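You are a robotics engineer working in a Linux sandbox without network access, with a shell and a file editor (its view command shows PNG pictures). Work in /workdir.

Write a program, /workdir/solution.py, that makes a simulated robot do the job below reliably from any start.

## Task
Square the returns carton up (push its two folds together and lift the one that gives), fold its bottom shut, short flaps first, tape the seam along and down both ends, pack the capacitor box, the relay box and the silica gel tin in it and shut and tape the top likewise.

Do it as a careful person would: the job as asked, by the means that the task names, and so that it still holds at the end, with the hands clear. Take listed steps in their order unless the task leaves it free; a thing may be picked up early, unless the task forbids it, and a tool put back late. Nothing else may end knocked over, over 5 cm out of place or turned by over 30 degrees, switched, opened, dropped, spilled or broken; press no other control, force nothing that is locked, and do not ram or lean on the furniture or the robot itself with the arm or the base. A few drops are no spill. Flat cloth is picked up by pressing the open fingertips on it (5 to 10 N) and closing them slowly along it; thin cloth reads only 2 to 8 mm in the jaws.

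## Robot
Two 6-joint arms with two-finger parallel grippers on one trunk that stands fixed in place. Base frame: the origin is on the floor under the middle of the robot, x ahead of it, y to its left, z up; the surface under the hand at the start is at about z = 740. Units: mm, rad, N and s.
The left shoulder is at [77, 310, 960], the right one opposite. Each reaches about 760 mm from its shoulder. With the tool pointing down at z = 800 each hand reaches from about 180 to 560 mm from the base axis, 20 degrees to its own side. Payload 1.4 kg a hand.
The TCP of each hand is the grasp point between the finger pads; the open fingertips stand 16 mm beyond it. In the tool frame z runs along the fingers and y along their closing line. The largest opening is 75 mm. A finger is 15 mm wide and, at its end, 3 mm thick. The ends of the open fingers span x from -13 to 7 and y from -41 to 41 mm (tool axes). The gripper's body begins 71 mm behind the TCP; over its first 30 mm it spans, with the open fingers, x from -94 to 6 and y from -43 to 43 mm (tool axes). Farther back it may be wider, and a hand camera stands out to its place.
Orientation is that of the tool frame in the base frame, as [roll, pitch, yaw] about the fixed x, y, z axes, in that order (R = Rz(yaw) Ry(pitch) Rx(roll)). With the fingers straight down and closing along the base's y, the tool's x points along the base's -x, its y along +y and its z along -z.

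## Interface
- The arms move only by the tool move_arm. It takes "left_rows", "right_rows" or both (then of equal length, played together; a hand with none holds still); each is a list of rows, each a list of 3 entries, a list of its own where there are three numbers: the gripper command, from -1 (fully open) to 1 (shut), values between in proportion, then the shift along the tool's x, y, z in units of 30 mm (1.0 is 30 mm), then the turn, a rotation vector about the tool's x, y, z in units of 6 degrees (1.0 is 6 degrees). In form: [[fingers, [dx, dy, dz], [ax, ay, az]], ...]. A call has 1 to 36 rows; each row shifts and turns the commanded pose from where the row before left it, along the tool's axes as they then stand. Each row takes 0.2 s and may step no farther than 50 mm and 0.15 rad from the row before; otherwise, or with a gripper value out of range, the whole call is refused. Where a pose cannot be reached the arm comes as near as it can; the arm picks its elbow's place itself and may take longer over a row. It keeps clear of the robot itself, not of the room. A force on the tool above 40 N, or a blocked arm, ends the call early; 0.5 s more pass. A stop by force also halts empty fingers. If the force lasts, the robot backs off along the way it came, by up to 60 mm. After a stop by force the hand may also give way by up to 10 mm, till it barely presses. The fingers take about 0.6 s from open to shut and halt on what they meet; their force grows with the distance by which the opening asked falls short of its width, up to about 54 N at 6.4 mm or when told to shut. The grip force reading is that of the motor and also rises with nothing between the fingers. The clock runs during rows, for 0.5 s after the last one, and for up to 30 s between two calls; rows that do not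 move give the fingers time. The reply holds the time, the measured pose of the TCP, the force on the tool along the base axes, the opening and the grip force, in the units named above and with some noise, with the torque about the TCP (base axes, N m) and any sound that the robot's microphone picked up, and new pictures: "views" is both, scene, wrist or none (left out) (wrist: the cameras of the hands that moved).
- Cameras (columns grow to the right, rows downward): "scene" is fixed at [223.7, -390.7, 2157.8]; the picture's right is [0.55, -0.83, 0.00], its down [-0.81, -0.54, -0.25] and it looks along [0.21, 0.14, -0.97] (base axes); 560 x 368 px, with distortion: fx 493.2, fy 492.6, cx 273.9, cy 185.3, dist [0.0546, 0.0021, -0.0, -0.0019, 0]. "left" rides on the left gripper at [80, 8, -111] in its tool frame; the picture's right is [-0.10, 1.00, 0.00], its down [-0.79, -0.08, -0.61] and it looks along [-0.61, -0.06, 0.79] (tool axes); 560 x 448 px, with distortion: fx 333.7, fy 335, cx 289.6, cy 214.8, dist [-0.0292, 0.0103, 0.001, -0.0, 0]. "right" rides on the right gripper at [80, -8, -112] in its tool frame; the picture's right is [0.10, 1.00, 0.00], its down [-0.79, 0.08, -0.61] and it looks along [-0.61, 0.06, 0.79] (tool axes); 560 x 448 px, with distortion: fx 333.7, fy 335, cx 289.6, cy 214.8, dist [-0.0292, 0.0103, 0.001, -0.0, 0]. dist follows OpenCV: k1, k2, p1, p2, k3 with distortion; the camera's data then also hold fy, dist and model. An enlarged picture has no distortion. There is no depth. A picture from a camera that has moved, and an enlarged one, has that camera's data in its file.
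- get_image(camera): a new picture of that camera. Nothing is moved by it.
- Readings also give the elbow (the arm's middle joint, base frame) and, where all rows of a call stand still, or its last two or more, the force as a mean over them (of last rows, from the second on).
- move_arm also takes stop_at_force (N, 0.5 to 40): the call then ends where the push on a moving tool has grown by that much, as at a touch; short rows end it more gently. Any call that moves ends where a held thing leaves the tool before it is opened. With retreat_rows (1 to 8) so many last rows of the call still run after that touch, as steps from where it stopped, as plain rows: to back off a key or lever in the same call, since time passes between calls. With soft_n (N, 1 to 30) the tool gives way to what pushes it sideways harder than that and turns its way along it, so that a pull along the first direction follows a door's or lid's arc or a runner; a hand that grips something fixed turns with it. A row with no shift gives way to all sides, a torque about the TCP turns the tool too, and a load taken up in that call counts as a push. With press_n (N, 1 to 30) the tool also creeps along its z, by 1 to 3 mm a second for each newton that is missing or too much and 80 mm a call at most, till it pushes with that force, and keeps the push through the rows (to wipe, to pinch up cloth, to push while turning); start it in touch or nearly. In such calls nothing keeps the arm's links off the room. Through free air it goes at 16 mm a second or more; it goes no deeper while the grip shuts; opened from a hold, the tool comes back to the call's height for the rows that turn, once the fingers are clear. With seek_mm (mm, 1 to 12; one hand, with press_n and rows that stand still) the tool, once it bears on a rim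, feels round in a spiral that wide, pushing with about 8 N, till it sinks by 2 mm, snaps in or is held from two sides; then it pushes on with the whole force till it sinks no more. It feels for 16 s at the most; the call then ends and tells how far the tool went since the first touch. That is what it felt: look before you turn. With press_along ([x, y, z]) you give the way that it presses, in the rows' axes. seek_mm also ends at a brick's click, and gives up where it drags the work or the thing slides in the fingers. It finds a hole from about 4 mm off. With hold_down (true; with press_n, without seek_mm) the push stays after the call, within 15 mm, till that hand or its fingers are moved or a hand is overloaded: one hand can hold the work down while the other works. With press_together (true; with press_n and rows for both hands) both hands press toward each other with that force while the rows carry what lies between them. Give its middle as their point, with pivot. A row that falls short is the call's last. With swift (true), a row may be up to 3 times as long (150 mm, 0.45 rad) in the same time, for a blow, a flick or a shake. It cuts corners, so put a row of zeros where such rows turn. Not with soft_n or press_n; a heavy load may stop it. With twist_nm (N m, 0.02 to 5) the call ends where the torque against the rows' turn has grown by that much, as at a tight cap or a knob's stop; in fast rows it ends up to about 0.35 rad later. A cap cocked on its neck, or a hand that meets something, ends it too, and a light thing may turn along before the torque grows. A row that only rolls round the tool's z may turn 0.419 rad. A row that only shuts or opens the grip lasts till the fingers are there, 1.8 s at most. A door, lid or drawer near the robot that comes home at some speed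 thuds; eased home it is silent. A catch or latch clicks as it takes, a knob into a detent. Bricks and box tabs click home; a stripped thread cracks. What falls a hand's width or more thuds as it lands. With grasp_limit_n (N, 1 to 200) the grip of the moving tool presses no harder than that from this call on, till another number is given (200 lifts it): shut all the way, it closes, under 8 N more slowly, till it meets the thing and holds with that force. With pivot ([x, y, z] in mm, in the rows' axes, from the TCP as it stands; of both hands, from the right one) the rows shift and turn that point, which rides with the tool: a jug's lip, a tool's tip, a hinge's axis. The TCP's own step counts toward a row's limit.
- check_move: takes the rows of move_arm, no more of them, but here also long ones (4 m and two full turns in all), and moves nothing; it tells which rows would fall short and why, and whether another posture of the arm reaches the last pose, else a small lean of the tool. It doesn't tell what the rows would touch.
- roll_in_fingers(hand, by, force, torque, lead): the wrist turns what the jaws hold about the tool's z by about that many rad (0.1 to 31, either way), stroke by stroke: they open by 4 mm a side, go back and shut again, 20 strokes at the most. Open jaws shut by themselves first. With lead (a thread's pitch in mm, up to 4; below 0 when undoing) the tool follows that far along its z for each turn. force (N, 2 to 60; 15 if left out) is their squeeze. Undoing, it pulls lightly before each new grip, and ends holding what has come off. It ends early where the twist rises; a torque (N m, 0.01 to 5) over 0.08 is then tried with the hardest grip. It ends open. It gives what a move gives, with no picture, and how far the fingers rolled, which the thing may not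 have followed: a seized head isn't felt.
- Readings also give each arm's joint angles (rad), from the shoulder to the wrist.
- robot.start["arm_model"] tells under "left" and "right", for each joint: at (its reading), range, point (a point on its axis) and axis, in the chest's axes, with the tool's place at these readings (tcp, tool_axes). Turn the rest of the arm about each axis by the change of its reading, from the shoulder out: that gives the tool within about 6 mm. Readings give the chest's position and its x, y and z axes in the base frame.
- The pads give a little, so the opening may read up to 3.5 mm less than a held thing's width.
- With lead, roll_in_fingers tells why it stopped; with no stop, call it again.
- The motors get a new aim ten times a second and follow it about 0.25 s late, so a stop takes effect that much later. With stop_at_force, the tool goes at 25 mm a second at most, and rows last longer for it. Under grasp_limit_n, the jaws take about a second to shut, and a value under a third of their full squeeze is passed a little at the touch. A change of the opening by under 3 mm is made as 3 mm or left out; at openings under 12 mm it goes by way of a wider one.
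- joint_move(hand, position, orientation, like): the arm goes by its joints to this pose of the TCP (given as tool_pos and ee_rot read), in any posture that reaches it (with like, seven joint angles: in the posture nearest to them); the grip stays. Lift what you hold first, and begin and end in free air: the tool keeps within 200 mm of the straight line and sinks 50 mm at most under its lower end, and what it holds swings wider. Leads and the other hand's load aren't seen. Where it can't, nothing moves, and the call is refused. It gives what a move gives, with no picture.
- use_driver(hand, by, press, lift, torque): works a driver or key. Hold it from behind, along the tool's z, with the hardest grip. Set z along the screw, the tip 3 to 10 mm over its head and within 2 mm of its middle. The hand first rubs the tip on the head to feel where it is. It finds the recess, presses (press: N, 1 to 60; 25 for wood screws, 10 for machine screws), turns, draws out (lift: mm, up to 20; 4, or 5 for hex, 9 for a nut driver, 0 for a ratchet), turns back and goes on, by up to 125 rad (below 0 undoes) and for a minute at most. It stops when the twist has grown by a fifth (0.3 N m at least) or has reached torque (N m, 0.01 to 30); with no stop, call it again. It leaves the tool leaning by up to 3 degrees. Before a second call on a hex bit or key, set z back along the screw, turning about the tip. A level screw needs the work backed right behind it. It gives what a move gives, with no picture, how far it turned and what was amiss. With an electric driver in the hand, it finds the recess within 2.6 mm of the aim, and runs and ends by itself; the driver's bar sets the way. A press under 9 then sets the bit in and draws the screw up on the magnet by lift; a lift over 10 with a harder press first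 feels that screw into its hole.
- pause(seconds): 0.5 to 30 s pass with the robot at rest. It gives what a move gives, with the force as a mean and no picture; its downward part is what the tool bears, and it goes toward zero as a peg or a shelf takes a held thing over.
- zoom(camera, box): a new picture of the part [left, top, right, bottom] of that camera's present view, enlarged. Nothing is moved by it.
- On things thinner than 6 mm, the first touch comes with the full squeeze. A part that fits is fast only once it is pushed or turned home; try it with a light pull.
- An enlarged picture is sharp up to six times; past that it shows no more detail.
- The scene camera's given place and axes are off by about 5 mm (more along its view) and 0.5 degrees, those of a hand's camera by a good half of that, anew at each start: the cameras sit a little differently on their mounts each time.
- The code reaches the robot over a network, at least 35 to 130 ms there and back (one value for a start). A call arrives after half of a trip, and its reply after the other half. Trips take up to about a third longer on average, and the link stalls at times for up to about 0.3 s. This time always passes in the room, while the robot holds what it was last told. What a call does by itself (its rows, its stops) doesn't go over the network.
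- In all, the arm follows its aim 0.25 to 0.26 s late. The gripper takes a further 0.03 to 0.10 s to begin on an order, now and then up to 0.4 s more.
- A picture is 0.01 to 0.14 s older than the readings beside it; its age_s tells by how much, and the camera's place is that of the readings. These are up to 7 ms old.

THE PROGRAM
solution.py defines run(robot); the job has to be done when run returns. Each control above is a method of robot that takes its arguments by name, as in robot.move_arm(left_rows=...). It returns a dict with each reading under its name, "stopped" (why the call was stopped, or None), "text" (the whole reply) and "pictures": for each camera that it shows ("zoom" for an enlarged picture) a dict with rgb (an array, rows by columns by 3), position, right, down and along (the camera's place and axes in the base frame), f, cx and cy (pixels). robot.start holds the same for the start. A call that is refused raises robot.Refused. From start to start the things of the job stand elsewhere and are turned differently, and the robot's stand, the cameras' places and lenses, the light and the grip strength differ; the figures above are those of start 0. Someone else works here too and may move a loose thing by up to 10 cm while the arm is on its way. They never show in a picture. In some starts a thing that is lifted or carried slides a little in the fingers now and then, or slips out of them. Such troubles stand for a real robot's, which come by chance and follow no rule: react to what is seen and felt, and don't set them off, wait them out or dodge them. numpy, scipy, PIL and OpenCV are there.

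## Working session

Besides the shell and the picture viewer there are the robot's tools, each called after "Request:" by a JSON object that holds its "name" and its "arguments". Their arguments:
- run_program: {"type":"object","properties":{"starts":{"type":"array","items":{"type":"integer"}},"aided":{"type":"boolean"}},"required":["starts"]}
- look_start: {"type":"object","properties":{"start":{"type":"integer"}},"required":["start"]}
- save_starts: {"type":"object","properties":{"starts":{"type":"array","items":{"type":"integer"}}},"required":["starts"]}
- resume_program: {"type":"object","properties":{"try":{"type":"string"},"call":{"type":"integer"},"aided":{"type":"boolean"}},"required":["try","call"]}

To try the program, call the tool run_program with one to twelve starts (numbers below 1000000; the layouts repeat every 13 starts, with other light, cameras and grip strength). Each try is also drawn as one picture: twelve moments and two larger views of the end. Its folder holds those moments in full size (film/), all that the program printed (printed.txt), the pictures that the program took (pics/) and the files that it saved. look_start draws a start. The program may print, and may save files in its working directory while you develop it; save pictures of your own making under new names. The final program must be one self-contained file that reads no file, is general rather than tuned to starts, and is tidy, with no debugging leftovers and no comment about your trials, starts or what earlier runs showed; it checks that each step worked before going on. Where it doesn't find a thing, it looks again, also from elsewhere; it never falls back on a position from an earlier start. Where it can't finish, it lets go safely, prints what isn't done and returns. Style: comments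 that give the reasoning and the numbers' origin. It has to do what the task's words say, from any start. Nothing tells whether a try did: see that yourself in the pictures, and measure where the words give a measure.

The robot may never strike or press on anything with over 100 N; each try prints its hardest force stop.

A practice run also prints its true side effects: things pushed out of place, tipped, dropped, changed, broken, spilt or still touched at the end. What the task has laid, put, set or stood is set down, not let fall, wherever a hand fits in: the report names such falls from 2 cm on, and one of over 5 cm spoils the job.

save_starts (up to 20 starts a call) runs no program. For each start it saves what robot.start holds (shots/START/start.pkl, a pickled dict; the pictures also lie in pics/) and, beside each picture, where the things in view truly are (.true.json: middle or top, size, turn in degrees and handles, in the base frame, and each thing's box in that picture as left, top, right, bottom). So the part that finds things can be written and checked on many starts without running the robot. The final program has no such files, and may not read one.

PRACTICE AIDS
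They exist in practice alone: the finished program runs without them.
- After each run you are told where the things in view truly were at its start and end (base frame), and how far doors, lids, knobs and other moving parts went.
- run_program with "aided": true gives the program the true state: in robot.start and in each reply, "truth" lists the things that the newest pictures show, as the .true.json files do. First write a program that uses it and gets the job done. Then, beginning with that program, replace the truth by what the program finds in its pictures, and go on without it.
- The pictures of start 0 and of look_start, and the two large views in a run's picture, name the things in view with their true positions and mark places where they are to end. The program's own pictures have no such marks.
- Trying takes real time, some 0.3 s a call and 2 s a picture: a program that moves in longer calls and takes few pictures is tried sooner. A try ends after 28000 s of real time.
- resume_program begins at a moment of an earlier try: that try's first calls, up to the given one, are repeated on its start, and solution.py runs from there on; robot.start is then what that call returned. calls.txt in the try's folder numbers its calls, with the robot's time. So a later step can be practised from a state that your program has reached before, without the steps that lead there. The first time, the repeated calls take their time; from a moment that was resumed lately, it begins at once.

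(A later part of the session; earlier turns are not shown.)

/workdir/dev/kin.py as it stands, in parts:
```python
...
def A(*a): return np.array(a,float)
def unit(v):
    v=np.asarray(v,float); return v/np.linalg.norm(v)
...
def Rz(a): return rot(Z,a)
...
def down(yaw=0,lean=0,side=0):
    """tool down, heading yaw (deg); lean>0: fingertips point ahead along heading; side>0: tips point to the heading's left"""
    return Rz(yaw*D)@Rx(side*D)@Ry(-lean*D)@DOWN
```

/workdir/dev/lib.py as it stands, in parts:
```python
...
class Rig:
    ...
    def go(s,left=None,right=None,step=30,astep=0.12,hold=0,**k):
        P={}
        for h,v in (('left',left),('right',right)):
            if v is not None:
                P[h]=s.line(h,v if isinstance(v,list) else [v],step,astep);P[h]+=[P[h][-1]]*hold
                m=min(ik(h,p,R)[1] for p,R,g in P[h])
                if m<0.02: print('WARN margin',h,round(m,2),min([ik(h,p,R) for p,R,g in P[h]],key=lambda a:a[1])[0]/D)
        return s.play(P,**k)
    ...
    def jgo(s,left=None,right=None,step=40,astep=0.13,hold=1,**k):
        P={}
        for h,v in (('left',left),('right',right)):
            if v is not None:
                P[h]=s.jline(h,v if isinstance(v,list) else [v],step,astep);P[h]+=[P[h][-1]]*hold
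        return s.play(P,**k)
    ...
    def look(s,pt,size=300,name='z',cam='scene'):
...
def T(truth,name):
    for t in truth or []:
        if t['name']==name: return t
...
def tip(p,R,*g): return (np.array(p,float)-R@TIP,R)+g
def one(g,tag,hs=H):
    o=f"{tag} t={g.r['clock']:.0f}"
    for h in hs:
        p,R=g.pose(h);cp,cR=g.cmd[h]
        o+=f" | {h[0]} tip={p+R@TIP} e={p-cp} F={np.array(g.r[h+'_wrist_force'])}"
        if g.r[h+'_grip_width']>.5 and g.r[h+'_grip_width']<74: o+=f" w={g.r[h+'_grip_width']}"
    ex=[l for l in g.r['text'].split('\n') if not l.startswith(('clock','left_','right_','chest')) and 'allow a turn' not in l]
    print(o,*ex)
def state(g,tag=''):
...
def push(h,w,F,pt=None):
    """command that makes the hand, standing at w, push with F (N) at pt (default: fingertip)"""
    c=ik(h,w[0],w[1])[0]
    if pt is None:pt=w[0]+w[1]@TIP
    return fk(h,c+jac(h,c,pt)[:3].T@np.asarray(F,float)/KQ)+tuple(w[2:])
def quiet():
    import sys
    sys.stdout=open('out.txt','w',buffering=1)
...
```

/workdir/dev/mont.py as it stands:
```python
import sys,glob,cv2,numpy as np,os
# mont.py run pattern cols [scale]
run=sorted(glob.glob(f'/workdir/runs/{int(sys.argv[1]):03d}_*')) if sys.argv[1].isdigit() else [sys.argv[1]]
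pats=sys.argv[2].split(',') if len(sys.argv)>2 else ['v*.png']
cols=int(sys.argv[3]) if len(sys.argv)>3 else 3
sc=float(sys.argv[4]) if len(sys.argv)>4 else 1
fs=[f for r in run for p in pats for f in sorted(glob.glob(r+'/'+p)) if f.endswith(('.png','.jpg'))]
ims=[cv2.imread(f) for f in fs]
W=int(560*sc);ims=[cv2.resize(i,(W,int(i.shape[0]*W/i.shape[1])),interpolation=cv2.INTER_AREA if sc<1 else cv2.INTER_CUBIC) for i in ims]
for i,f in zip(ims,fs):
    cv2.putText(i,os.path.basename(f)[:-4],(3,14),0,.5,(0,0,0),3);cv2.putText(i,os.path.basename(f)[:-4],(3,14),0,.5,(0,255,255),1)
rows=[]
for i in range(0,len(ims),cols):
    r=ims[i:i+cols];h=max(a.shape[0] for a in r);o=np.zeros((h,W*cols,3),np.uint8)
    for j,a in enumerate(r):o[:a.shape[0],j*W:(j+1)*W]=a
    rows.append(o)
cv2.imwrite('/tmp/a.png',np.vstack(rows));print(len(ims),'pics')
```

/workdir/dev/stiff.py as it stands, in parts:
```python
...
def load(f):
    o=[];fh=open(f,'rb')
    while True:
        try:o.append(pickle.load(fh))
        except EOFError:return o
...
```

View /workdir/start0/pics/000_scene.png

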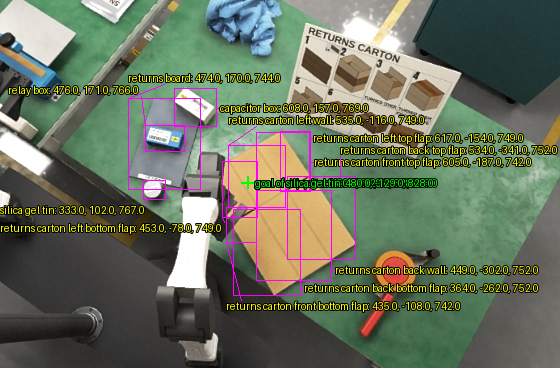

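```bash
cd /workdir; ls runs/006_start6 runs/006_start6/film; ls runs/003_start0 runs/002_start0; cat shots/6/pics/000_scene.true.json | head -c 5000; cat runs/010_start19/calls.txt | head -30
```

```text
runs/006_start6:
calls.txt
film
film.png
pics
printed.txt
solution.py
v01_s.pkl
v01_s.png
v02_r.pkl
v02_r.png
v03_s.pkl
v03_s.png
v04_s.pkl
v04_s.png
v05_r.pkl
v05_r.png
v06_s.pkl
v06_s.png
v07_s.pkl
v07_s.png
v08_r.pkl
v08_r.png
v09_s.pkl
v09_s.png
v10_s.pkl
v10_s.png
v11_s.pkl
v11_s.png
v12_s.pkl
v12_s.png
v13_r.pkl
v13_r.png
v14_s.pkl
v14_s.png

runs/006_start6/film:
00_0s.png
01_0s.png
02_6s.png
03_6s.png
04_12s.png
05_12s.png
06_18s.png
07_18s.png
08_26s.png
09_26s.png
10_30s.png
11_30s.png
runs/002_start0:
calls.txt
card1.png
card2.png
card3.png
card4.png
cart.png
film
film.png
goods.png
gun.png
gun2.png
pics
printed.txt
solution.py

runs/003_start0:
calls.txt
film
film.png
pics
printed.txt
solution.py
v01_gun_top.pkl
v01_gun_top.png
v02_hand.pkl
v02_hand.png
v03_gun_top2.pkl
v03_gun_top2.png
v04_gz.pkl
v04_gz.png
v05_gun_l.pkl
v05_gun_l.png
v06_gz.pkl
v06_gz.png
v07_gun_l.pkl
v07_gun_l.png
v08_gz.pkl
v08_gz.png
v09_gun_r.pkl
v09_gun_r.png
v10_gz.pkl
v10_gz.png
v11_fold.pkl
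v11_fold.png
v12_hand.pkl
v12_hand.png
{"time_s": 0.0, "things": [{"name": "returns carton", "centre": [491.0, -7.0, 742.0], "size": [240.0, 101.0, 4.0], "yaw": -85.0, "tilt": 0, "foot_top_z": [740.0, 743.0]}, {"name": "capacitor box", "centre": [599.0, 328.0, 769.0], "size": [110.0, 54.0, 42.0], "yaw": -21.0, "tilt": 0, "foot_top_z": [748.0, 790.0], "box": [140, 220, 174, 271]}, {"name": "returns carton inside", "top": [446.0, -11.0, 828.0], "size": [228.0, 158.0], "yaw": -85.0}, {"name": "relay box", "centre": [494.0, 263.0, 766.0], "size": [100.0, 48.0, 36.0], "yaw": -79.0, "tilt": 0, "foot_top_z": [748.0, 784.0], "box": [179, 245, 226, 290]}, {"name": "silica gel tin", "centre": [611.0, 190.0, 769.0], "size": [52.0, 52.0, 47.0], "yaw": -178.0, "tilt": 14, "foot_top_z": [739.0, 799.0], "box": [193, 197, 215, 223]}, {"name": "returns carton front bottom flap", "centre": [397.0, -15.0, 742.0], "handles": [[360.0, 21.0, 742.0]], "moves": "turns", "axis": [-0.08, 1.0, 0.0], "pivot": [440.0, -11.0, 742.0], "now": 0.0, "shut_open": [90.0, 0.0], "box": [274, 213, 344, 283]}, {"name": "returns carton left bottom flap", "centre": [398.0, 21.0, 749.0], "handles": [[366.0, -9.0, 750.0]], "moves": "turns", "axis": [0.08, -1.0, 0.03], "pivot": [441.0, 24.0, 749.0], "now": 0.0, "shut_open": [90.0, 0.0], "box": [272, 213, 343, 282]}, {"name": "returns carton back bottom flap", "centre": [412.0, -184.0, 752.0], "handles": [[380.0, -226.0, 752.0]], "moves": "turns", "axis": [0.08, -1.0, 0.0], "pivot": [455.0, -180.0, 752.0], "now": 0.0, "shut_open": [90.0, 0.0], "box": [328, 157, 422, 220]}, {"name": "returns carton left wall", "centre": [488.0, 28.0, 749.0], "moves": "turns", "axis": [-1.0, -0.08, 0.0], "pivot": [495.0, -57.0, 750.0], "now": 2.0, "shut_open": [90.0, 0.0], "box": [248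, 183, 325, 255]}, {"name": "returns carton back wall", "centre": [505.0, -176.0, 752.0], "moves": "turns", "axis": [-1.0, -0.08, 0.0], "pivot": [515.0, -296.0, 750.0], "now": 178.0, "shut_open": [90.0, 0.0], "box": [300, 127, 400, 213]}, {"name": "returns carton left top flap", "centre": [578.0, 36.0, 749.0], "handles": [[612.0, 39.0, 749.0]], "moves": "turns", "axis": [-0.08, 1.0, -0.03], "pivot": [535.0, 32.0, 749.0], "now": 0.0, "shut_open": [90.0, 0.0], "box": [229, 158, 300, 223]}, {"name": "returns carton front top flap", "centre": [584.0, 1.0, 742.0], "handles": [[619.0, 4.0, 742.0]], "moves": "turns", "axis": [0.08, -1.0, 0.0], "pivot": [541.0, -3.0, 742.0], "now": 0.0, "shut_open": [90.0, 0.0], "box": [228, 156, 301, 221]}, {"name": "returns board", "centre": [492.0, 263.0, 744.0], "size": [160.0, 260.0, 8.0], "yaw": -79.0, "tilt": 0, "foot_top_z": [740.0, 748.0], "box": [158, 209, 266, 335]}, {"name": "returns carton back top flap", "centre": [599.0, -168.0, 752.0], "handles": [[633.0, -165.0, 752.0]], "moves": "turns", "axis": [-0.08, 1.0, 0.0], "pivot": [556.0, -172.0, 752.0], "now": 0.0, "shut_open": [90.0, 0.0], "box": [281, 104, 372, 180]}]}1 0.1 s check_move
2 3.1 s move_arm
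3 5.4 s move_arm
4 6.4 s move_arm
5 7.7 s move_arm
6 9.6 s move_arm
7 9.7 s get_image
8 9.8 s zoom
9 11.6 s move_arm
10 11.6 s check_move
11 13.0 s move_arm
12 13.0 s check_move
13 13.1 s get_image
14 13.1 s zoom
```

```bash
cd /workdir; python dev/mont.py 2 'card*.png' 2 1.3; cp /tmp/a.png /tmp/b.png; python dev/mont.py 3 'v0[1-9]*.png,v10*.png' 3 1
```

```text
4 pics
10 pics
```

View /tmp/b.png

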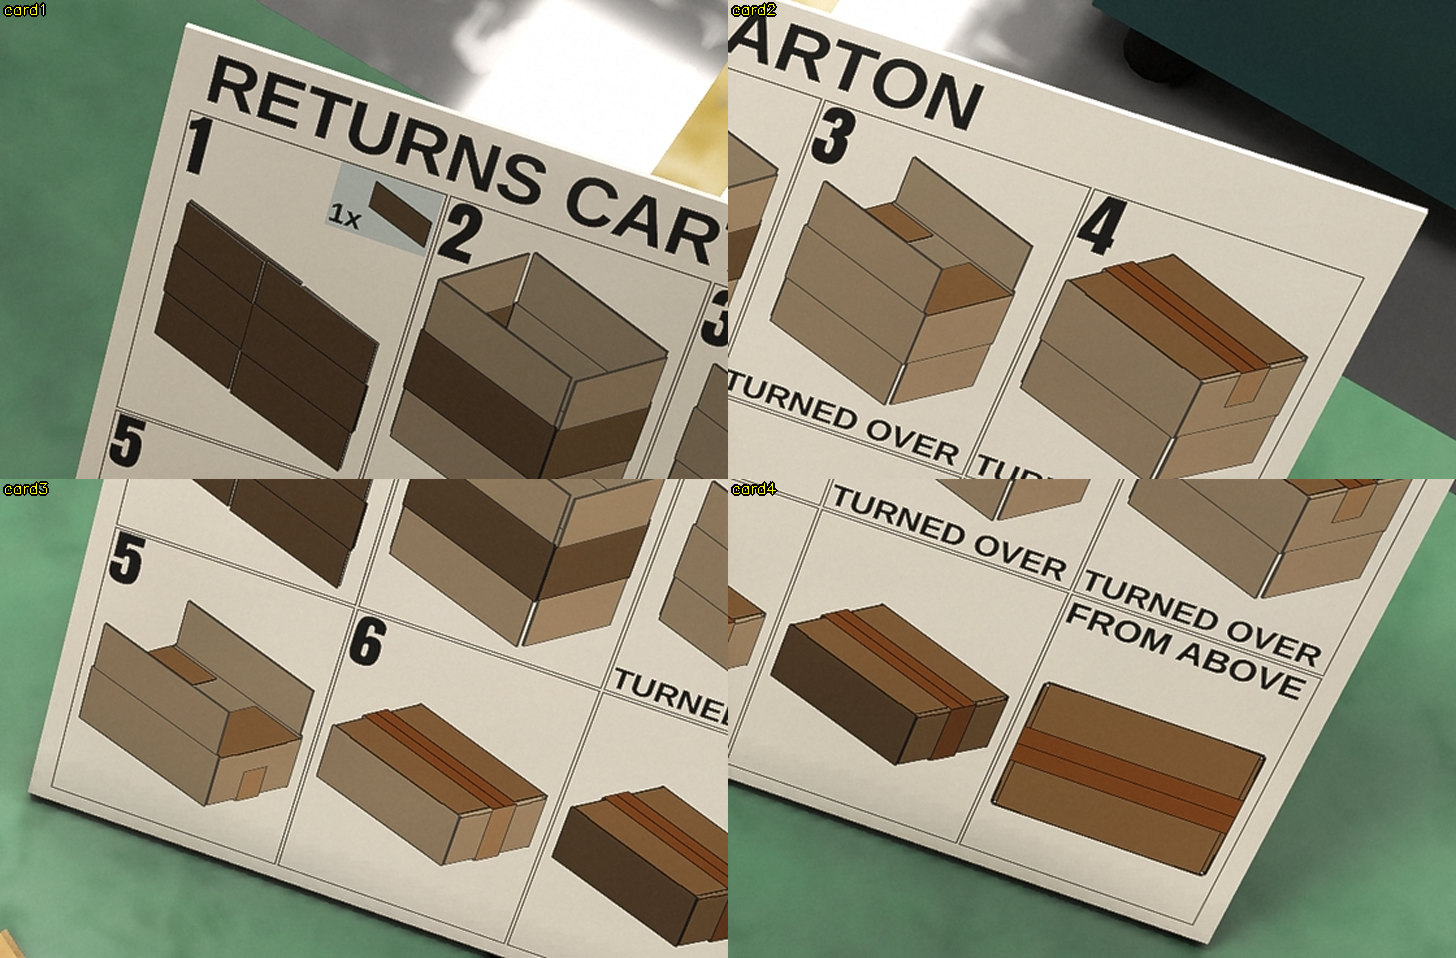

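View /tmp/a.png

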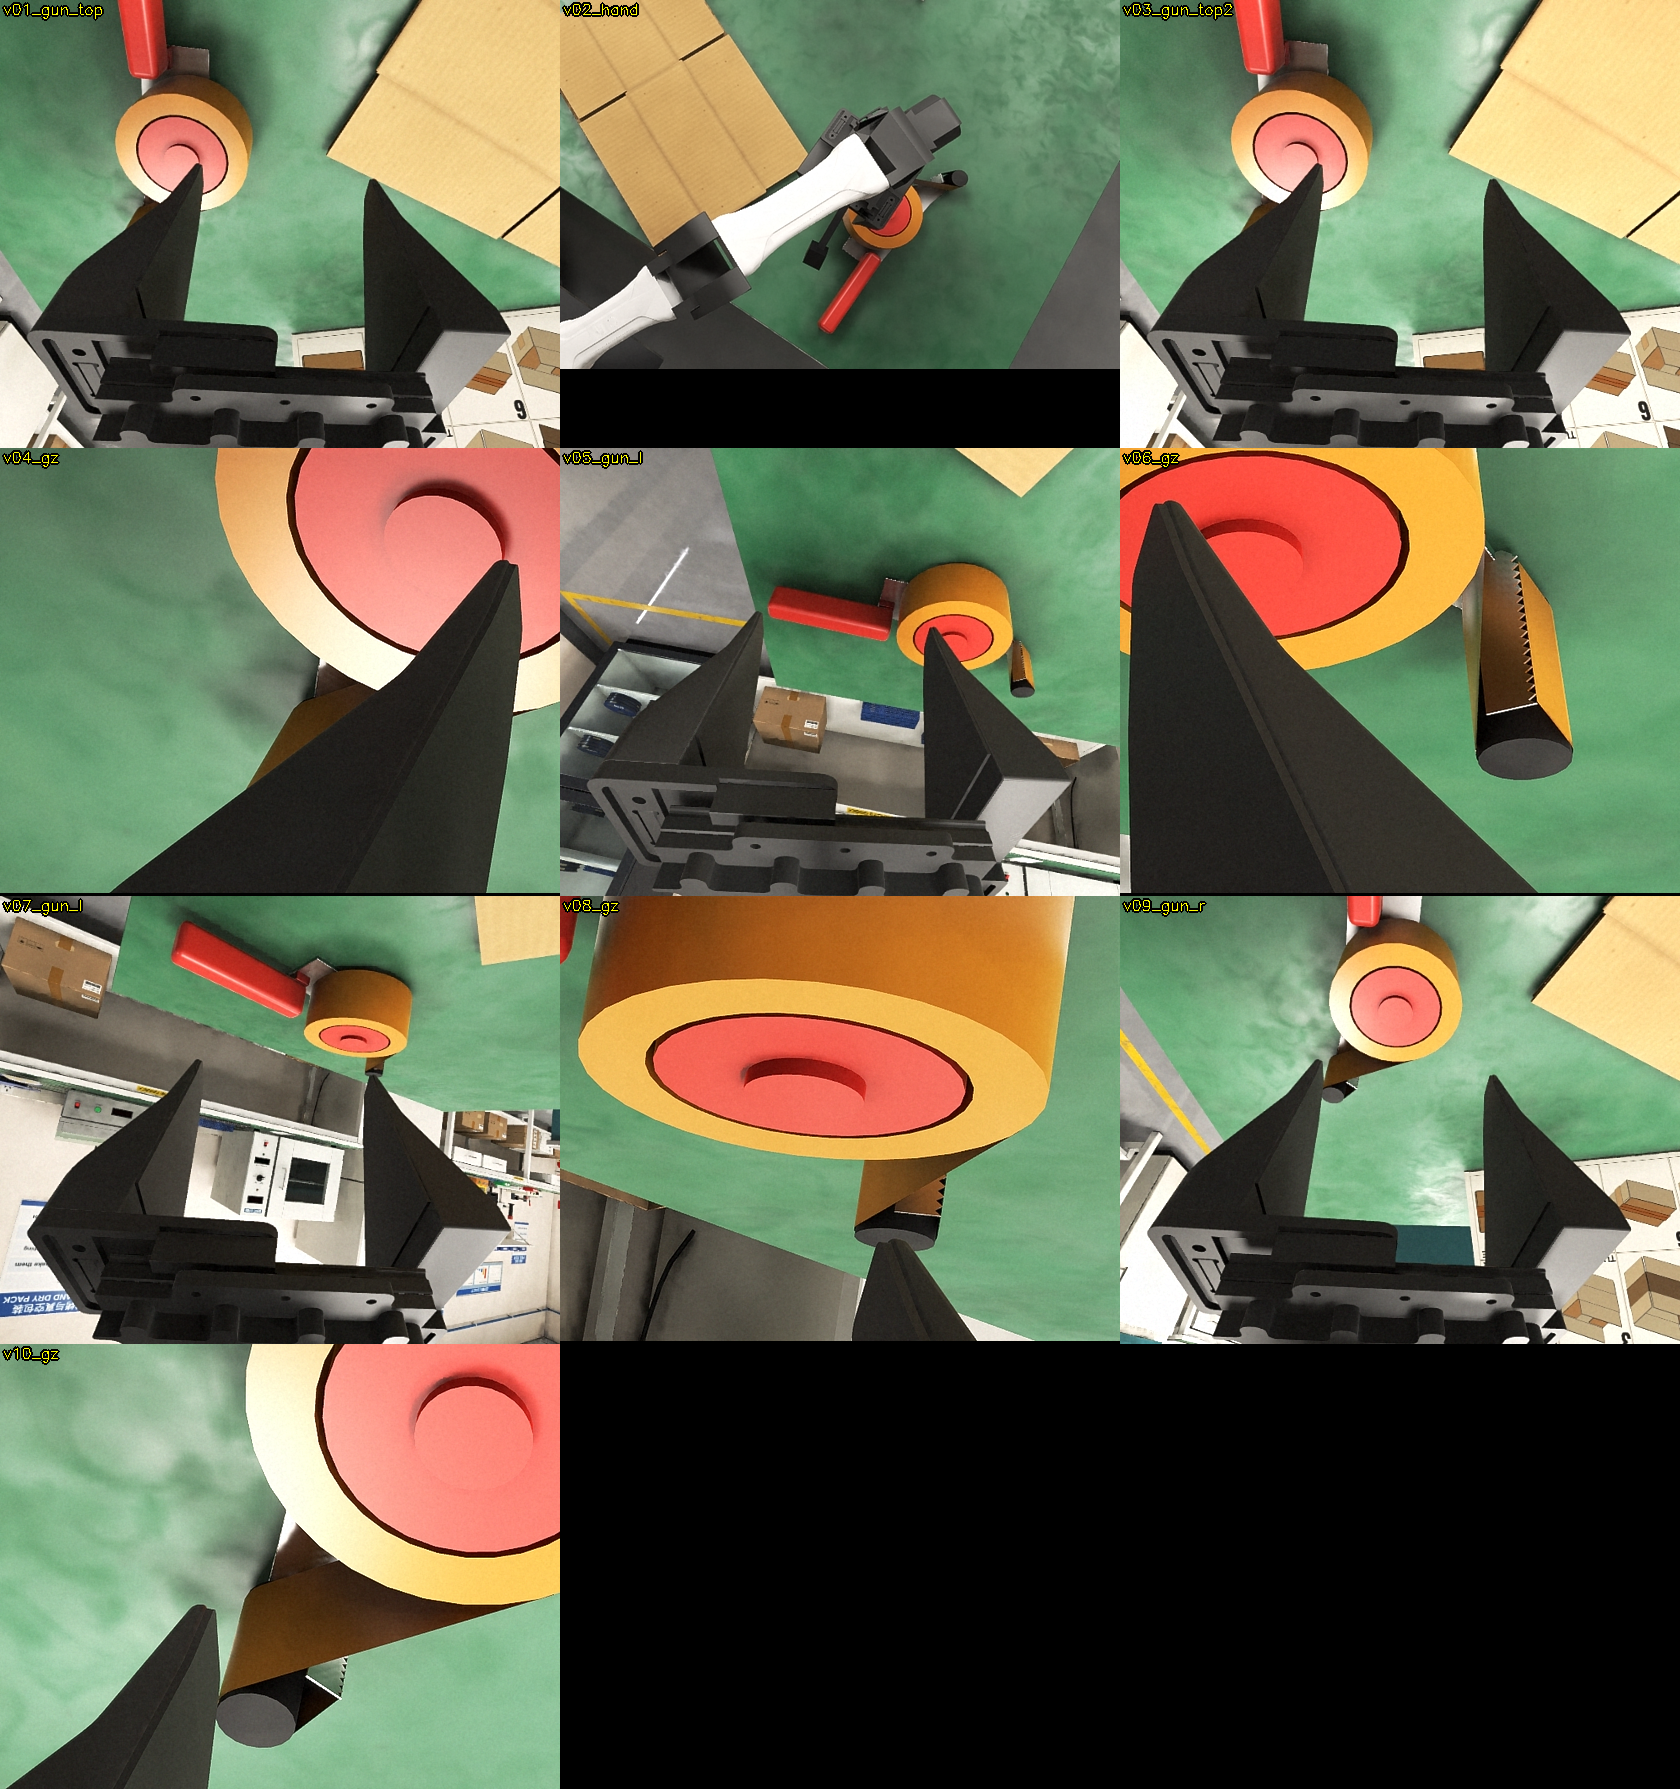

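```bash
cd /workdir; cat > /tmp/l.py <<'E'
import json,glob
for i in range(13):
    o=f'{i}:'
    S={}
    for f in glob.glob(f'shots/{i}/pics/*.true.json'):
        for t in json.load(open(f))['things']: S[t['name']]=t
    for n in ('returns carton','red tape gun','capacitor box','relay box','silica gel tin','returns board'):
        if n in S: o+=f" {n.split()[-1][:3] if 'box' not in n else n[:3]}{[int(v) for v in S[n]['centre'][:2]]}{int(S[n]['yaw'])}"
    for n in S:
        if 'leaf' in n or 'sheet' in n or 'card' in n: o+=f" {n}{S[n].get('centre')}{S[n].get('size')}{S[n].get('yaw')}"
    print(o)
E
python /tmp/l.py; python - <<'E'
import cv2,numpy as np
ims=[cv2.resize(cv2.imread(f'/workdir/shots/{i}/pics/000_scene.png'),(420,276)) for i in range(13)]
for i,m in enumerate(ims): cv2.putText(m,str(i),(5,25),0,.9,(0,255,255),2)
ims+=[ims[0]*0]*3
cv2.imwrite('/tmp/a.png',np.vstack([np.hstack(ims[i:i+4]) for i in range(0,16,4)]))
E
```

```text
0: car[520, -148]-115 cap[608, 157]88 rel[476, 171]-70 tin[333, 102]-41 boa[474, 170]-70
1: car[414, -127]-115 cap[470, 149]34 rel[350, 190]-103 tin[309, 97]163 boa[348, 191]-103
2: car[487, -145]-102 cap[422, 82]-87 rel[549, 168]-68 tin[411, 208]-26 boa[547, 168]-68
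3: car[476, -154]-54 cap[585, 170]16 rel[505, 101]-76 tin[374, 95]38 boa[503, 101]-76
4: car[429, -274]-98 cap[499, -38]-115 rel[448, 64]-110 tin[293, 137]147 boa[446, 65]-110
5: car[468, -130]-85 cap[630, 83]-83 rel[538, 147]-92 tin[425, 216]142 boa[536, 147]-92
6: car[491, -7]-85 cap[599, 328]-21 rel[494, 263]-79 tin[611, 190]-178 boa[492, 263]-79
7: car[315, -110]-92 cap[507, 168]-67 rel[387, 141]-81 tin[274, 119]143 boa[385, 141]-81
8: car[435, -225]-92 cap[573, 7]3 rel[480, 104]-108 tin[401, 76]65 boa[478, 105]-108
9: car[453, -290]-6 gun[504, -667]16 cap[602, 11]-33 rel[466, 74]-95 tin[348, 63]110 boa[464, 74]-95
10: car[425, -95]-68 cap[579, 131]138 rel[448, 200]-92 tin[369, 128]-112 boa[446, 200]-92
11: cap[646, 77]-45 rel[532, 140]-90 tin[417, 123]75 boa[530, 140]-90
12: car[480, -142]-91 cap[714, 235]-141 rel[562, 145]-66 tin[528, 26]131
```

View /tmp/a.png

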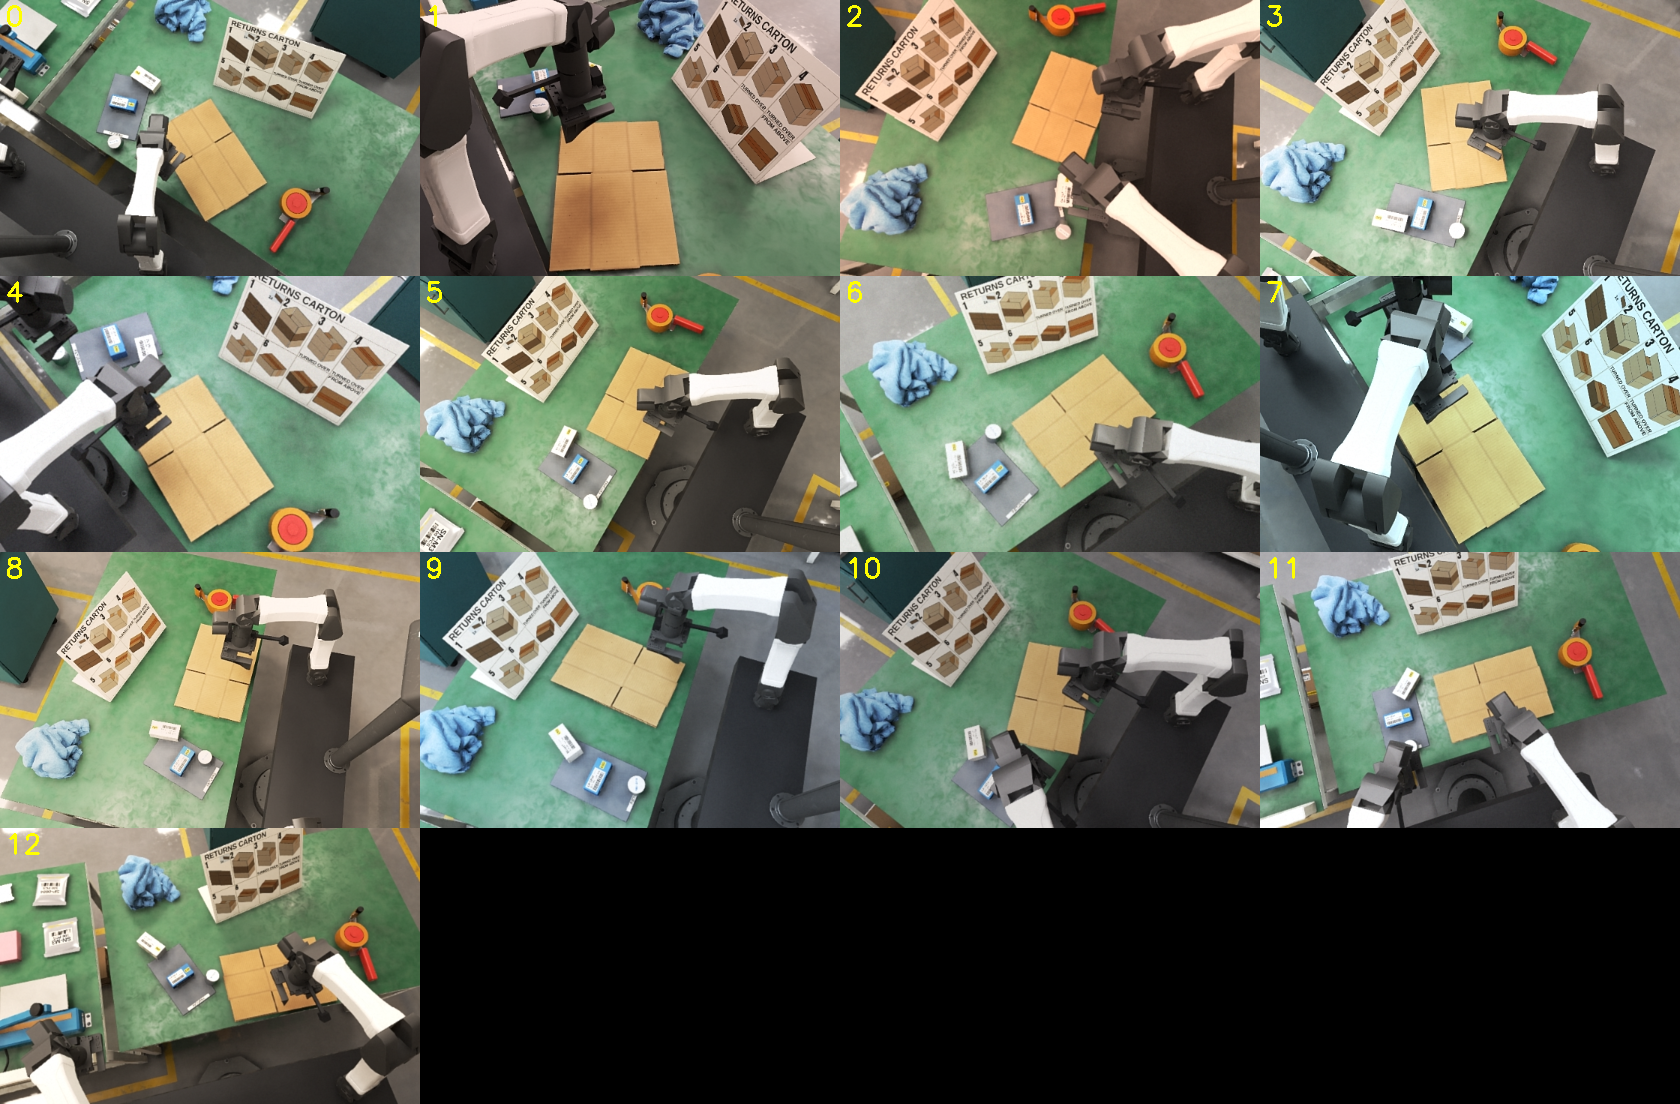

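```bash
cd /workdir; cat >> dev/lib.py <<'E'
def at(h,R,pt,P,F=(0,0,0),*g):
    """command that puts tool point pt at P while pushing with F"""
    P=np.asarray(P,float)
    return push(h,(P-R@pt,R)+g,F,P)
E
cat > solution.py <<'E'
import sys; sys.path.insert(0,'/workdir/dev')
from lib import *
def run(robot):
    quiet()
    g=Rig(robot)
    def frame():
        t=T(state(g),'returns carton');return A(*t['centre'][:2],740),t['yaw']+90
    g.jgo(right=(A(300,-450,950),down(-20),1),left=(A(300,250,950),down(0),1))
    C,yaw=frame()
    u=Rz((yaw-90)*D)@X;v=np.cross(Z,u)
    P=lambda a,b,c:C+a*u+b*v+c*Z
    RL=down(yaw,5,-33);RR=down(yaw,10,-13)
    PT=A(-3,5,7)
    g.jgo(left=tip(P(-130,0,120),RL,1),right=tip(P(305,0,120),RR,1),hold=2)
    L=lambda f:push('left',tip(P(-123,0,2),RL),f*u-4*Z)
    def Rr(z,f,du=0):
        c=A(290+du,z);d=unit(c-A(-120,0))
        return at('right',RR,PT,P(c[0],0,c[1]),-f*(d[0]*u+d[1]*Z))
    z=12
    g.go(left=tip(P(-132,0,4),RL),right=Rr(z+4,0,12),hold=1,step=15)
    g.go(left=L(0),right=Rr(z,0,0),hold=1,step=4)
    g.go(left=L(4),right=Rr(z,7,0),hold=1,step=4);one(g,'touch')
    g.look(P(290,0,10),120,'s')
    for f in (12,17,22,28):
        g.go(left=L(f*.8),right=Rr(z+20,f),hold=1,step=6);one(g,f);t=state(g)
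        if T(t,'returns carton left wall')['now']>4:break
    else: return
    C,yaw=frame()
    def arc(a,f):
        c=A(117+167*np.cos(a*D),3+167*np.sin(a*D));d=unit(c-A(-120,0));c=c+d*3
        return at('right',RR,PT,P(c[0],0,c[1]),-f*(d[0]*u+d[1]*Z))
    for a,f in ((14,12),(20,10),(30,9),(45,8),(60,8),(75,8),(90,8)):
        g.go(left=L(f*.5),right=arc(a,f),hold=1,step=6);one(g,a);state(g)
    for top in (90,100,110):
        g.go(right=[arc(a,8) for a in range(70,top+1,10)],hold=3,step=8);one(g,top);state(g,'bent')
        g.look(P(85,0,50),450,'s')
        g.go(right=[arc(a,2) for a in range(top,45,-10)],hold=1,step=8);one(g,top);state(g,'free')
        robot.pause(seconds=3);state(g,'3 s later')
E
```

```text
(no output)
```

Request:
{"name": "run_program", "arguments": {"starts": [6], "aided": true}}

```text
start 6: the program ran to its end; ended at 77 s after 49 calls; force stops 0; side effects: w carton back is still touched; w carton left is still touched; picture: runs/012_start6/film.png
truly, at the start (base frame, mm): returns carton middle [491.0, -7.0, 742.0], turned -85.0 degrees; capacitor box middle [599.0, 328.0, 769.0], turned -21.0 degrees; returns carton inside top [446.0, -11.0, 828.0], turned -85.0 degrees; relay box middle [494.0, 263.0, 766.0], turned -79.0 degrees; silica gel tin middle [611.0, 190.0, 769.0], turned -178.0 degrees; returns carton front bottom flap middle [397.0, -15.0, 742.0], turned to 0.0 degrees (shut 90.0, open 0.0); returns carton left bottom flap middle [398.0, 21.0, 749.0], turned to 0.0 degrees (shut 90.0, open 0.0); returns carton back bottom flap middle [412.0, -184.0, 752.0], turned to 0.0 degrees (shut 90.0, open 0.0); returns carton left wall middle [488.0, 28.0, 749.0], turned to 2.0 degrees (shut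 90.0, open 0.0); returns carton back wall middle [505.0, -176.0, 752.0], turned to 178.0 degrees (shut 90.0, open 0.0); returns carton left top flap middle [578.0, 36.0, 749.0], turned to 0.0 degrees (shut 90.0, open 0.0); returns carton front top flap middle [584.0, 1.0, 742.0], turned to 0.0 degrees (shut 90.0, open 0.0); returns board middle [492.0, 263.0, 744.0], turned -79.0 degrees; returns carton back top flap middle [599.0, -168.0, 752.0], turned to 0.0 degrees (shut 90.0, open 0.0)
truly, at the end (base frame, mm): returns carton middle [491.0, -4.0, 742.0], turned -88.0 degrees; capacitor box middle [599.0, 328.0, 769.0], turned -21.0 degrees; returns carton inside top [446.0, -5.0, 828.0], turned -88.0 degrees; relay box middle [494.0, 263.0, 766.0], turned -79.0 degrees; silica gel tin middle [611.0, 190.0, 769.0], turned -178.0 degrees; returns carton left wall middle [488.0, 63.0, 810.0], turned to 50.1 degrees (shut 90.0, open 0.0); returns carton right wall middle [496.0, -179.0, 808.0], turned to 50.1 degrees (shut 90.0, open 0.0); returns carton left bottom flap middle [399.0, 61.0, 810.0], turned to 0.0 degrees (shut 90.0, open 0.0); returns carton back wall middle [494.0, -112.0, 876.0], turned to 129.9 degrees (shut 90.0, open 0.0); returns carton right top flap middle [586.0, -177.0, 808.0], turned to -0.0 degrees (shut 90.0, open 0.0); returns carton right bottom flap middle [406.0, -182.0, 808.0], turned to -0.0 degrees (shut 90.0, open 0.0); returns carton left top flap middle [578.0, 65.0, 810.0], turned to 1.3 degrees (shut 90.0, open 0.0); returns board middle [492.0, 263.0, 744.0], turned -79.0 degrees; returns carton front bottom flap middle [397.0, -6.0, 743.0], turned to 1.1 degrees (shut 90.0, open 0.0); returns carton back top flap middle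 [588.0, -109.0, 877.0], turned to -1.0 degrees (shut 90.0, open 0.0); returns carton back bottom flap middle [400.0, -115.0, 876.0], turned to 0.0 degrees (shut 90.0, open 0.0)
truly, parts that move: returns carton front bottom flap turns from 90 (shut) to 0 (open) degrees: 0 at the start, 0 to 1.6 on the way, 1.1 at the end; returns carton left bottom flap turns from 90 (shut) to 0 (open) degrees: 0 at the start, 0 to 0 on the way, 0 at the end; returns carton back bottom flap turns from 90 (shut) to 0 (open) degrees: 0 at the start, 0 to 0 on the way, 0 at the end; returns carton left wall turns from 90 (shut) to 0 (open) degrees: 2 at the start, 2 to 135 on the way, 50.1 at the end; returns carton back wall turns from 90 (shut) to 0 (open) degrees: 178 at the start, 45 to 178 on the way, 129.9 at the end; returns carton left top flap turns from 90 (shut) to 0 (open) degrees: 0 at the start, 0 to 4.2 on the way, 1.3 at the end; returns carton front top flap turns from 90 (shut) to 0 (open) degrees: 0 at the start, 0 to 0.5 on the way, 0.5 at the end; returns carton back top flap turns from 90 (shut) to 0 (open) degrees: 0 at the start, -1.1 to 0 on the way, -1 at the end
```

```bash
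cd /workdir; cat runs/012*/out.txt | cut -c1-230
```

```text
   STATE  C=[491.0, -7.0, 742.0] yaw=-85.0 tilt=0 LW=2
touch t=12 | l tip=[477.5 113.8 741.9] e=[-0.7  2.5  0.6] F=[-0.5  2.3  3.1] | r tip=[ 517.4 -294.3  743.3] e=[  0.4 -15.7   2.3] F=[-0.3 -5.6  0.5]
12 t=14 | l tip=[477.  112.  742.6] e=[ 0.8 13.8 -7. ] F=[1.5 9.  1.5] | r tip=[ 518.2 -291.1  760.7] e=[  3.  -29.7   1.3] F=[  3.4 -10.4   0. ]
   STATE  C=[491.0, -5.0, 747.0] yaw=-85.0 tilt=2 LW=2
17 t=16 | l tip=[475.6 111.2 742.9] e=[  1.1  21.8 -12.9] F=[ 1.1 12.5  4. ] | r tip=[ 517.5 -288.7  760.8] e=[  4.3 -44.4   1.7] F=[  3.7 -13.9   0.4]
   STATE  C=[490.0, -4.0, 747.0] yaw=-85.0 tilt=2 LW=2
22 t=17 | l tip=[472.  111.3 743.1] e=[ -0.5  30.5 -19.1] F=[-1.6 16.7  1.9] | r tip=[ 518.1 -283.6  761.7] e=[  7.3 -56.5   1.8] F=[  1.5 -19.9   1.7]
   STATE  C=[487.0, -3.0, 742.0] yaw=-84.0 tilt=0 LW=8
   STATE  C=[487.0, -3.0, 742.0] yaw=-84.0 tilt=0 LW=8
14 t=19 | l tip=[470.2 119.  741.5] e=[-3.2  8.4 -2.6] F=[0.9 7.  6.6] | r tip=[ 513.1 -281.1  772.9] e=[  2.9 -31.6   1.8] F=[  3.3 -10.2   0.3]
   STATE  C=[484.0, 1.0, 742.0] yaw=-85.0 tilt=0 LW=12
20 t=21 | l tip=[470.3 119.7 741.6] e=[-3.5  6.7 -1.1] F=[-0.2  7.3  4.7] | r tip=[ 512.3 -278.1  789.5] e=[  2.1 -26.9   1.3] F=[ 1.9 -8.3 -1. ]
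   STATE  C=[484.0, 2.0, 744.0] yaw=-85.0 tilt=1 LW=15
30 t=22 | l tip=[470.3 119.9 741.5] e=[-3.6  5.8 -0.6] F=[1.2 4.9 5.9] | r tip=[ 510.1 -265.7  817. ] e=[  1.1 -23.2   2.3] F=[ 0.3 -7.2  1.2]
   STATE  C=[484.0, 2.0, 742.0] yaw=-85.0 tilt=0 LW=28
45 t=25 | l tip=[470.5 120.1 741.5] e=[-3.6  4.7  0.2] F=[-2.7  3.7  4.6] | r tip=[ 507.7 -240.6  852.8] e=[  1.3 -20.7   3.3] F=[-0.1 -6.5  2.6]
   STATE  C=[484.0, 2.0, 742.0] yaw=-85.0 tilt=0 LW=43
60 t=27 | l tip=[470.5 120.1 741.5] e=[-3.6  4.7  0.2] F=[-2.4  4.7  3.7] | r tip=[ 503.8 -205.9  881.9] e=[  1.1 -19.9   5.8] F=[ 0.7 -6.9  5.8]
   STATE  C=[484.0, 1.0, 742.0] yaw=-85.0 tilt=0 LW=58
75 t=30 | l tip=[470.5 120.1 741.5] e=[-3.6  4.7  0.2] F=[-2.5  4.3  4.2] | r tip=[ 499.8 -165.5  900.6] e=[  1.3 -18.7   7.9] F=[-1.6 -5.7  8.4]
   STATE  C=[484.0, 0.0, 743.0] yaw=-85.0 tilt=0 LW=74
90 t=32 | l tip=[470.5 120.1 741.5] e=[-3.6  4.7  0.2] F=[-1.7  4.4  4.9] | r tip=[ 498.7 -106.   899.4] e=[ 4.5 -1.9  1.3] F=[-4.4 -3.  -0.7]
   STATE  C=[486.0, 0.0, 743.0] yaw=-84.0 tilt=1 LW=96
90 t=37 | l tip=[470.5 120.1 741.5] e=[-3.6  4.7  0.2] F=[-1.7  4.7  4.5] | r tip=[ 497.6 -105.3  898.6] e=[ 3.5 -1.4  0.5] F=[-3.2 -2.9 -0.9]
   STATE bent C=[485.0, 0.0, 745.0] yaw=-84.0 tilt=1 LW=96
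90 t=42 | l tip=[470.5 120.  741.5] e=[-3.6  4.6  0.2] F=[-1.   3.9  4.8] | r tip=[ 506.7 -231.3  861.6] e=[-1.2 -2.  -1.3] F=[ 2.  -0.2  0.4]
   STATE free C=[485.0, 1.0, 742.0] yaw=-84.0 tilt=0 LW=50 RW=50
   STATE 3 s later C=[485.0, 1.0, 742.0] yaw=-84.0 tilt=0 LW=50 RW=50
WARN margin right -0.09 [ 29.4  68.   13.9  93.2 -10.2  23.8]
100 t=51 | l tip=[470.9 120.2 741.4] e=[-3.2  4.7  0.2] F=[-0.9  4.3  2.6] | r tip=[530.7 -66.9 897.1] e=[38.8  9.3  1.3] F=[-5.  -5.8 -2.3]
   STATE bent C=[512.0, -35.0, 748.0] yaw=-78.0 tilt=2 KTF=-1 LTF=4 LW=121 RW=121
WARN margin right -0.11 [ 28.9  67.7  13.8  94.2 -14.4  22.5]
100 t=56 | l tip=[473.9 117.5 742.1] e=[-0.4  2.1  0.7] F=[-0.7  0.7  1.2] | r tip=[ 506.  -230.7  862.3] e=[-2.  -1.4 -0.6] F=[2.5 0.4 0.8]
   STATE free C=[492.0, -13.0, 742.0] yaw=-85.0 tilt=0 KTF=-1 FBF=1 LTF=1 LW=60 RW=60
   STATE 3 s later C=[492.0, -13.0, 742.0] yaw=-85.0 tilt=0 KTF=-1 FBF=1 LTF=1 LW=60 RW=60
WARN margin right -0.09 [ 29.4  68.   13.9  93.2 -10.2  23.8]
110 t=67 | l tip=[474.9 119.6 741.5] e=[0.6 4.1 0.2] F=[-0.7  5.   3. ] | r tip=[520.1 -44.9 884.9] e=[38.6  9.8 -0. ] F=[ 2.  -2.  -1.4]
   STATE bent C=[502.0, -49.0, 753.0] yaw=-86.0 tilt=5 KTF=-1 FBF=2 LTF=2 LW=135 RW=135
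WARN margin right -0.11 [ 28.9  67.7  13.8  94.2 -14.4  22.5]
110 t=73 | l tip=[473.7 117.1 741.8] e=[-0.6  1.8  0.4] F=[1.  0.6 2.1] | r tip=[ 507.5 -234.1  865.5] e=[-0.5 -4.6  2.6] F=[ 1.8 -0.9  2.9]
   STATE free C=[491.0, -4.0, 742.0] yaw=-88.0 tilt=0 KTF=-1 FBF=1 LTF=1 LW=50 RW=50
   STATE 3 s later C=[491.0, -4.0, 742.0] yaw=-88.0 tilt=0 KTF=-1 FBF=1 LTF=1 LW=50 RW=50
```

```bash
cd /workdir; cat >> dev/lib.py <<'E'
def resumed(robot,run):
    """Rig for a resumed run: takes the commanded poses from that run's log"""
    import glob
    g=Rig(robot);best=None
    f=open(glob.glob(f'/workdir/runs/{run:03d}_*')[0]+'/log.pkl','rb') if isinstance(run,int) else open(f'/workdir/runs/{run}/log.pkl','rb')
    try:
        while True:
            c,r=pickle.load(f)
            if r['clock']<=robot.start['clock']+.3: best=c
    except EOFError: pass
    g.cmd=best
    return g
E
sed -n 18,30p runs/012*/calls.txt
cat > solution.py <<'E'
import sys; sys.path.insert(0,'/workdir/dev')
from lib import *
def run(robot):
    quiet()
    g=resumed(robot,12)
    C,yaw=A(484,1,740),5
    u=Rz((yaw-90)*D)@X;v=np.cross(Z,u)
    P=lambda a,b,c:C+a*u+b*v+c*Z
    RL=down(yaw,5,-33);RR=down(yaw,10,-13)
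    PT=A(-3,5,7)
    def arc(a,f):
        c=A(117+167*np.cos(a*D),3+167*np.sin(a*D));d=unit(c-A(-120,0));c=c+d*3
        return at('right',RR,PT,P(c[0],0,c[1]),-f*(d[0]*u+d[1]*Z))
    one(g,'s');state(g)
    for top,t in ((90,1),(90,30),(90,60)):
        g.go(right=[arc(a,4) for a in range(40 if t>1 else 70,top+1,10)],hold=1,step=12);one(g,top);state(g,'bent')
        for i in range(0,t,30): robot.pause(seconds=min(t,30))
        g.go(right=[arc(a,1) for a in range(top,55,-10)],hold=1,step=12)
        for a in (50,40,30,20,10):
            g.go(right=arc(a,0),hold=1,step=12);one(g,a,['right']);s=state(g,'free')
            if T(s,'returns carton left wall')['now']>a+12:break
        g.go(right=[arc(a,3) for a in range(a,41,10)],hold=1,step=12)
E
```

```text
18 20.7 s check_move
19 22.5 s move_arm
20 22.6 s check_move
21 24.8 s move_arm
22 24.9 s check_move
23 27.2 s move_arm
24 27.3 s check_move
25 29.7 s move_arm
26 29.8 s check_move
27 32.2 s move_arm
28 32.3 s check_move
29 36.7 s move_arm
30 36.8 s check_move
```

Request:
{"name": "resume_program", "arguments": {"try": "012_start6", "call": 26, "aided": true}}

```text
start 6: the program ran to its end; ended at 173 s after 47 calls; force stops 0; side effects: w carton is still touched; w carton back is still touched; w carton left is still touched; picture: runs/013_start6/film.png
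truly, at the start (base frame, mm): returns carton middle [491.0, -7.0, 742.0], turned -85.0 degrees; capacitor box middle [599.0, 328.0, 769.0], turned -21.0 degrees; returns carton inside top [446.0, -11.0, 828.0], turned -85.0 degrees; relay box middle [494.0, 263.0, 766.0], turned -79.0 degrees; silica gel tin middle [611.0, 190.0, 769.0], turned -178.0 degrees; returns carton front bottom flap middle [397.0, -15.0, 742.0], turned to 0.0 degrees (shut 90.0, open 0.0); returns carton left bottom flap middle [398.0, 21.0, 749.0], turned to 0.0 degrees (shut 90.0, open 0.0); returns carton back bottom flap middle [412.0, -184.0, 752.0], turned to 0.0 degrees (shut 90.0, open 0.0); returns carton left wall middle [488.0, 28.0, 749.0], turned to 2.0 degrees (shut 90.0, open 0.0); returns carton back wall middle [505.0, -176.0, 752.0], turned to 178.0 degrees (shut 90.0, open 0.0); returns carton left top flap middle [578.0, 36.0, 749.0], turned to 0.0 degrees (shut 90.0, open 0.0); returns carton front top flap middle [584.0, 1.0, 742.0], turned to 0.0 degrees (shut 90.0, open 0.0); returns board middle [492.0, 263.0, 744.0], turned -79.0 degrees; returns carton back top flap middle [599.0, -168.0, 752.0], turned to 0.0 degrees (shut 90.0, open 0.0)
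truly, at the end (base frame, mm): returns carton middle [481.0, 1.0, 742.0], turned -85.0 degrees; capacitor box middle [599.0, 328.0, 769.0], turned -21.0 degrees; returns carton inside top [436.0, -3.0, 828.0], turned -85.0 degrees; relay box middle [494.0, 263.0, 766.0], turned -79.0 degrees; silica gel tin middle [611.0, 190.0, 769.0], turned -178.0 degrees; returns carton left wall middle [476.0, 58.0, 801.0], turned to 40.7 degrees (shut 90.0, open 0.0); returns carton right wall middle [497.0, -184.0, 798.0], turned to 40.7 degrees (shut 90.0, open 0.0); returns carton left bottom flap middle [386.0, 50.0, 801.0], turned to 0.0 degrees (shut 90.0, open 0.0); returns carton right bottom flap middle [408.0, -192.0, 798.0], turned to -0.0 degrees (shut 90.0, open 0.0); returns carton back wall middle [492.0, -127.0, 857.0], turned to 139.3 degrees (shut 90.0, open 0.0); returns carton left top flap middle [565.0, 66.0, 801.0], turned to 0.0 degrees (shut 90.0, open 0.0); returns board middle [492.0, 263.0, 744.0], turned -79.0 degrees; returns carton back bottom flap middle [399.0, -136.0, 857.0], turned to 0.0 degrees (shut 90.0, open 0.0); returns carton front bottom flap middle [387.0, -7.0, 742.0], turned to 0.1 degrees (shut 90.0, open 0.0); returns carton back top flap middle [586.0, -119.0, 857.0], turned to 0.0 degrees (shut 90.0, open 0.0); returns carton front top flap middle [574.0, 9.0, 742.0], turned to 0.3 degrees (shut 90.0, open 0.0)
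truly, parts that move: returns carton front bottom flap turns from 90 (shut) to 0 (open) degrees: 0 at the start, 0 to 0.1 on the way, 0.1 at the end; returns carton left bottom flap turns from 90 (shut) to 0 (open) degrees: 0 at the start, 0 to 0 on the way, 0 at the end; returns carton back bottom flap turns from 90 (shut) to 0 (open) degrees: 0 at the start, 0 to 0 on the way, 0 at the end; returns carton left wall turns from 90 (shut) to 0 (open) degrees: 2 at the start, 2 to 93.2 on the way, 40.7 at the end; returns carton back wall turns from 90 (shut) to 0 (open) degrees: 178 at the start, 86.8 to 178 on the way, 139.3 at the end; returns carton left top flap turns from 90 (shut) to 0 (open) degrees: 0 at the start, 0 to 0 on the way, 0 at the end; returns carton front top flap turns from 90 (shut) to 0 (open) degrees: 0 at the start, 0 to 0.3 on the way, 0.3 at the end; returns carton back top flap turns from 90 (shut) to 0 (open) degrees: 0 at the start, 0 to 0 on the way, 0 at the end
```

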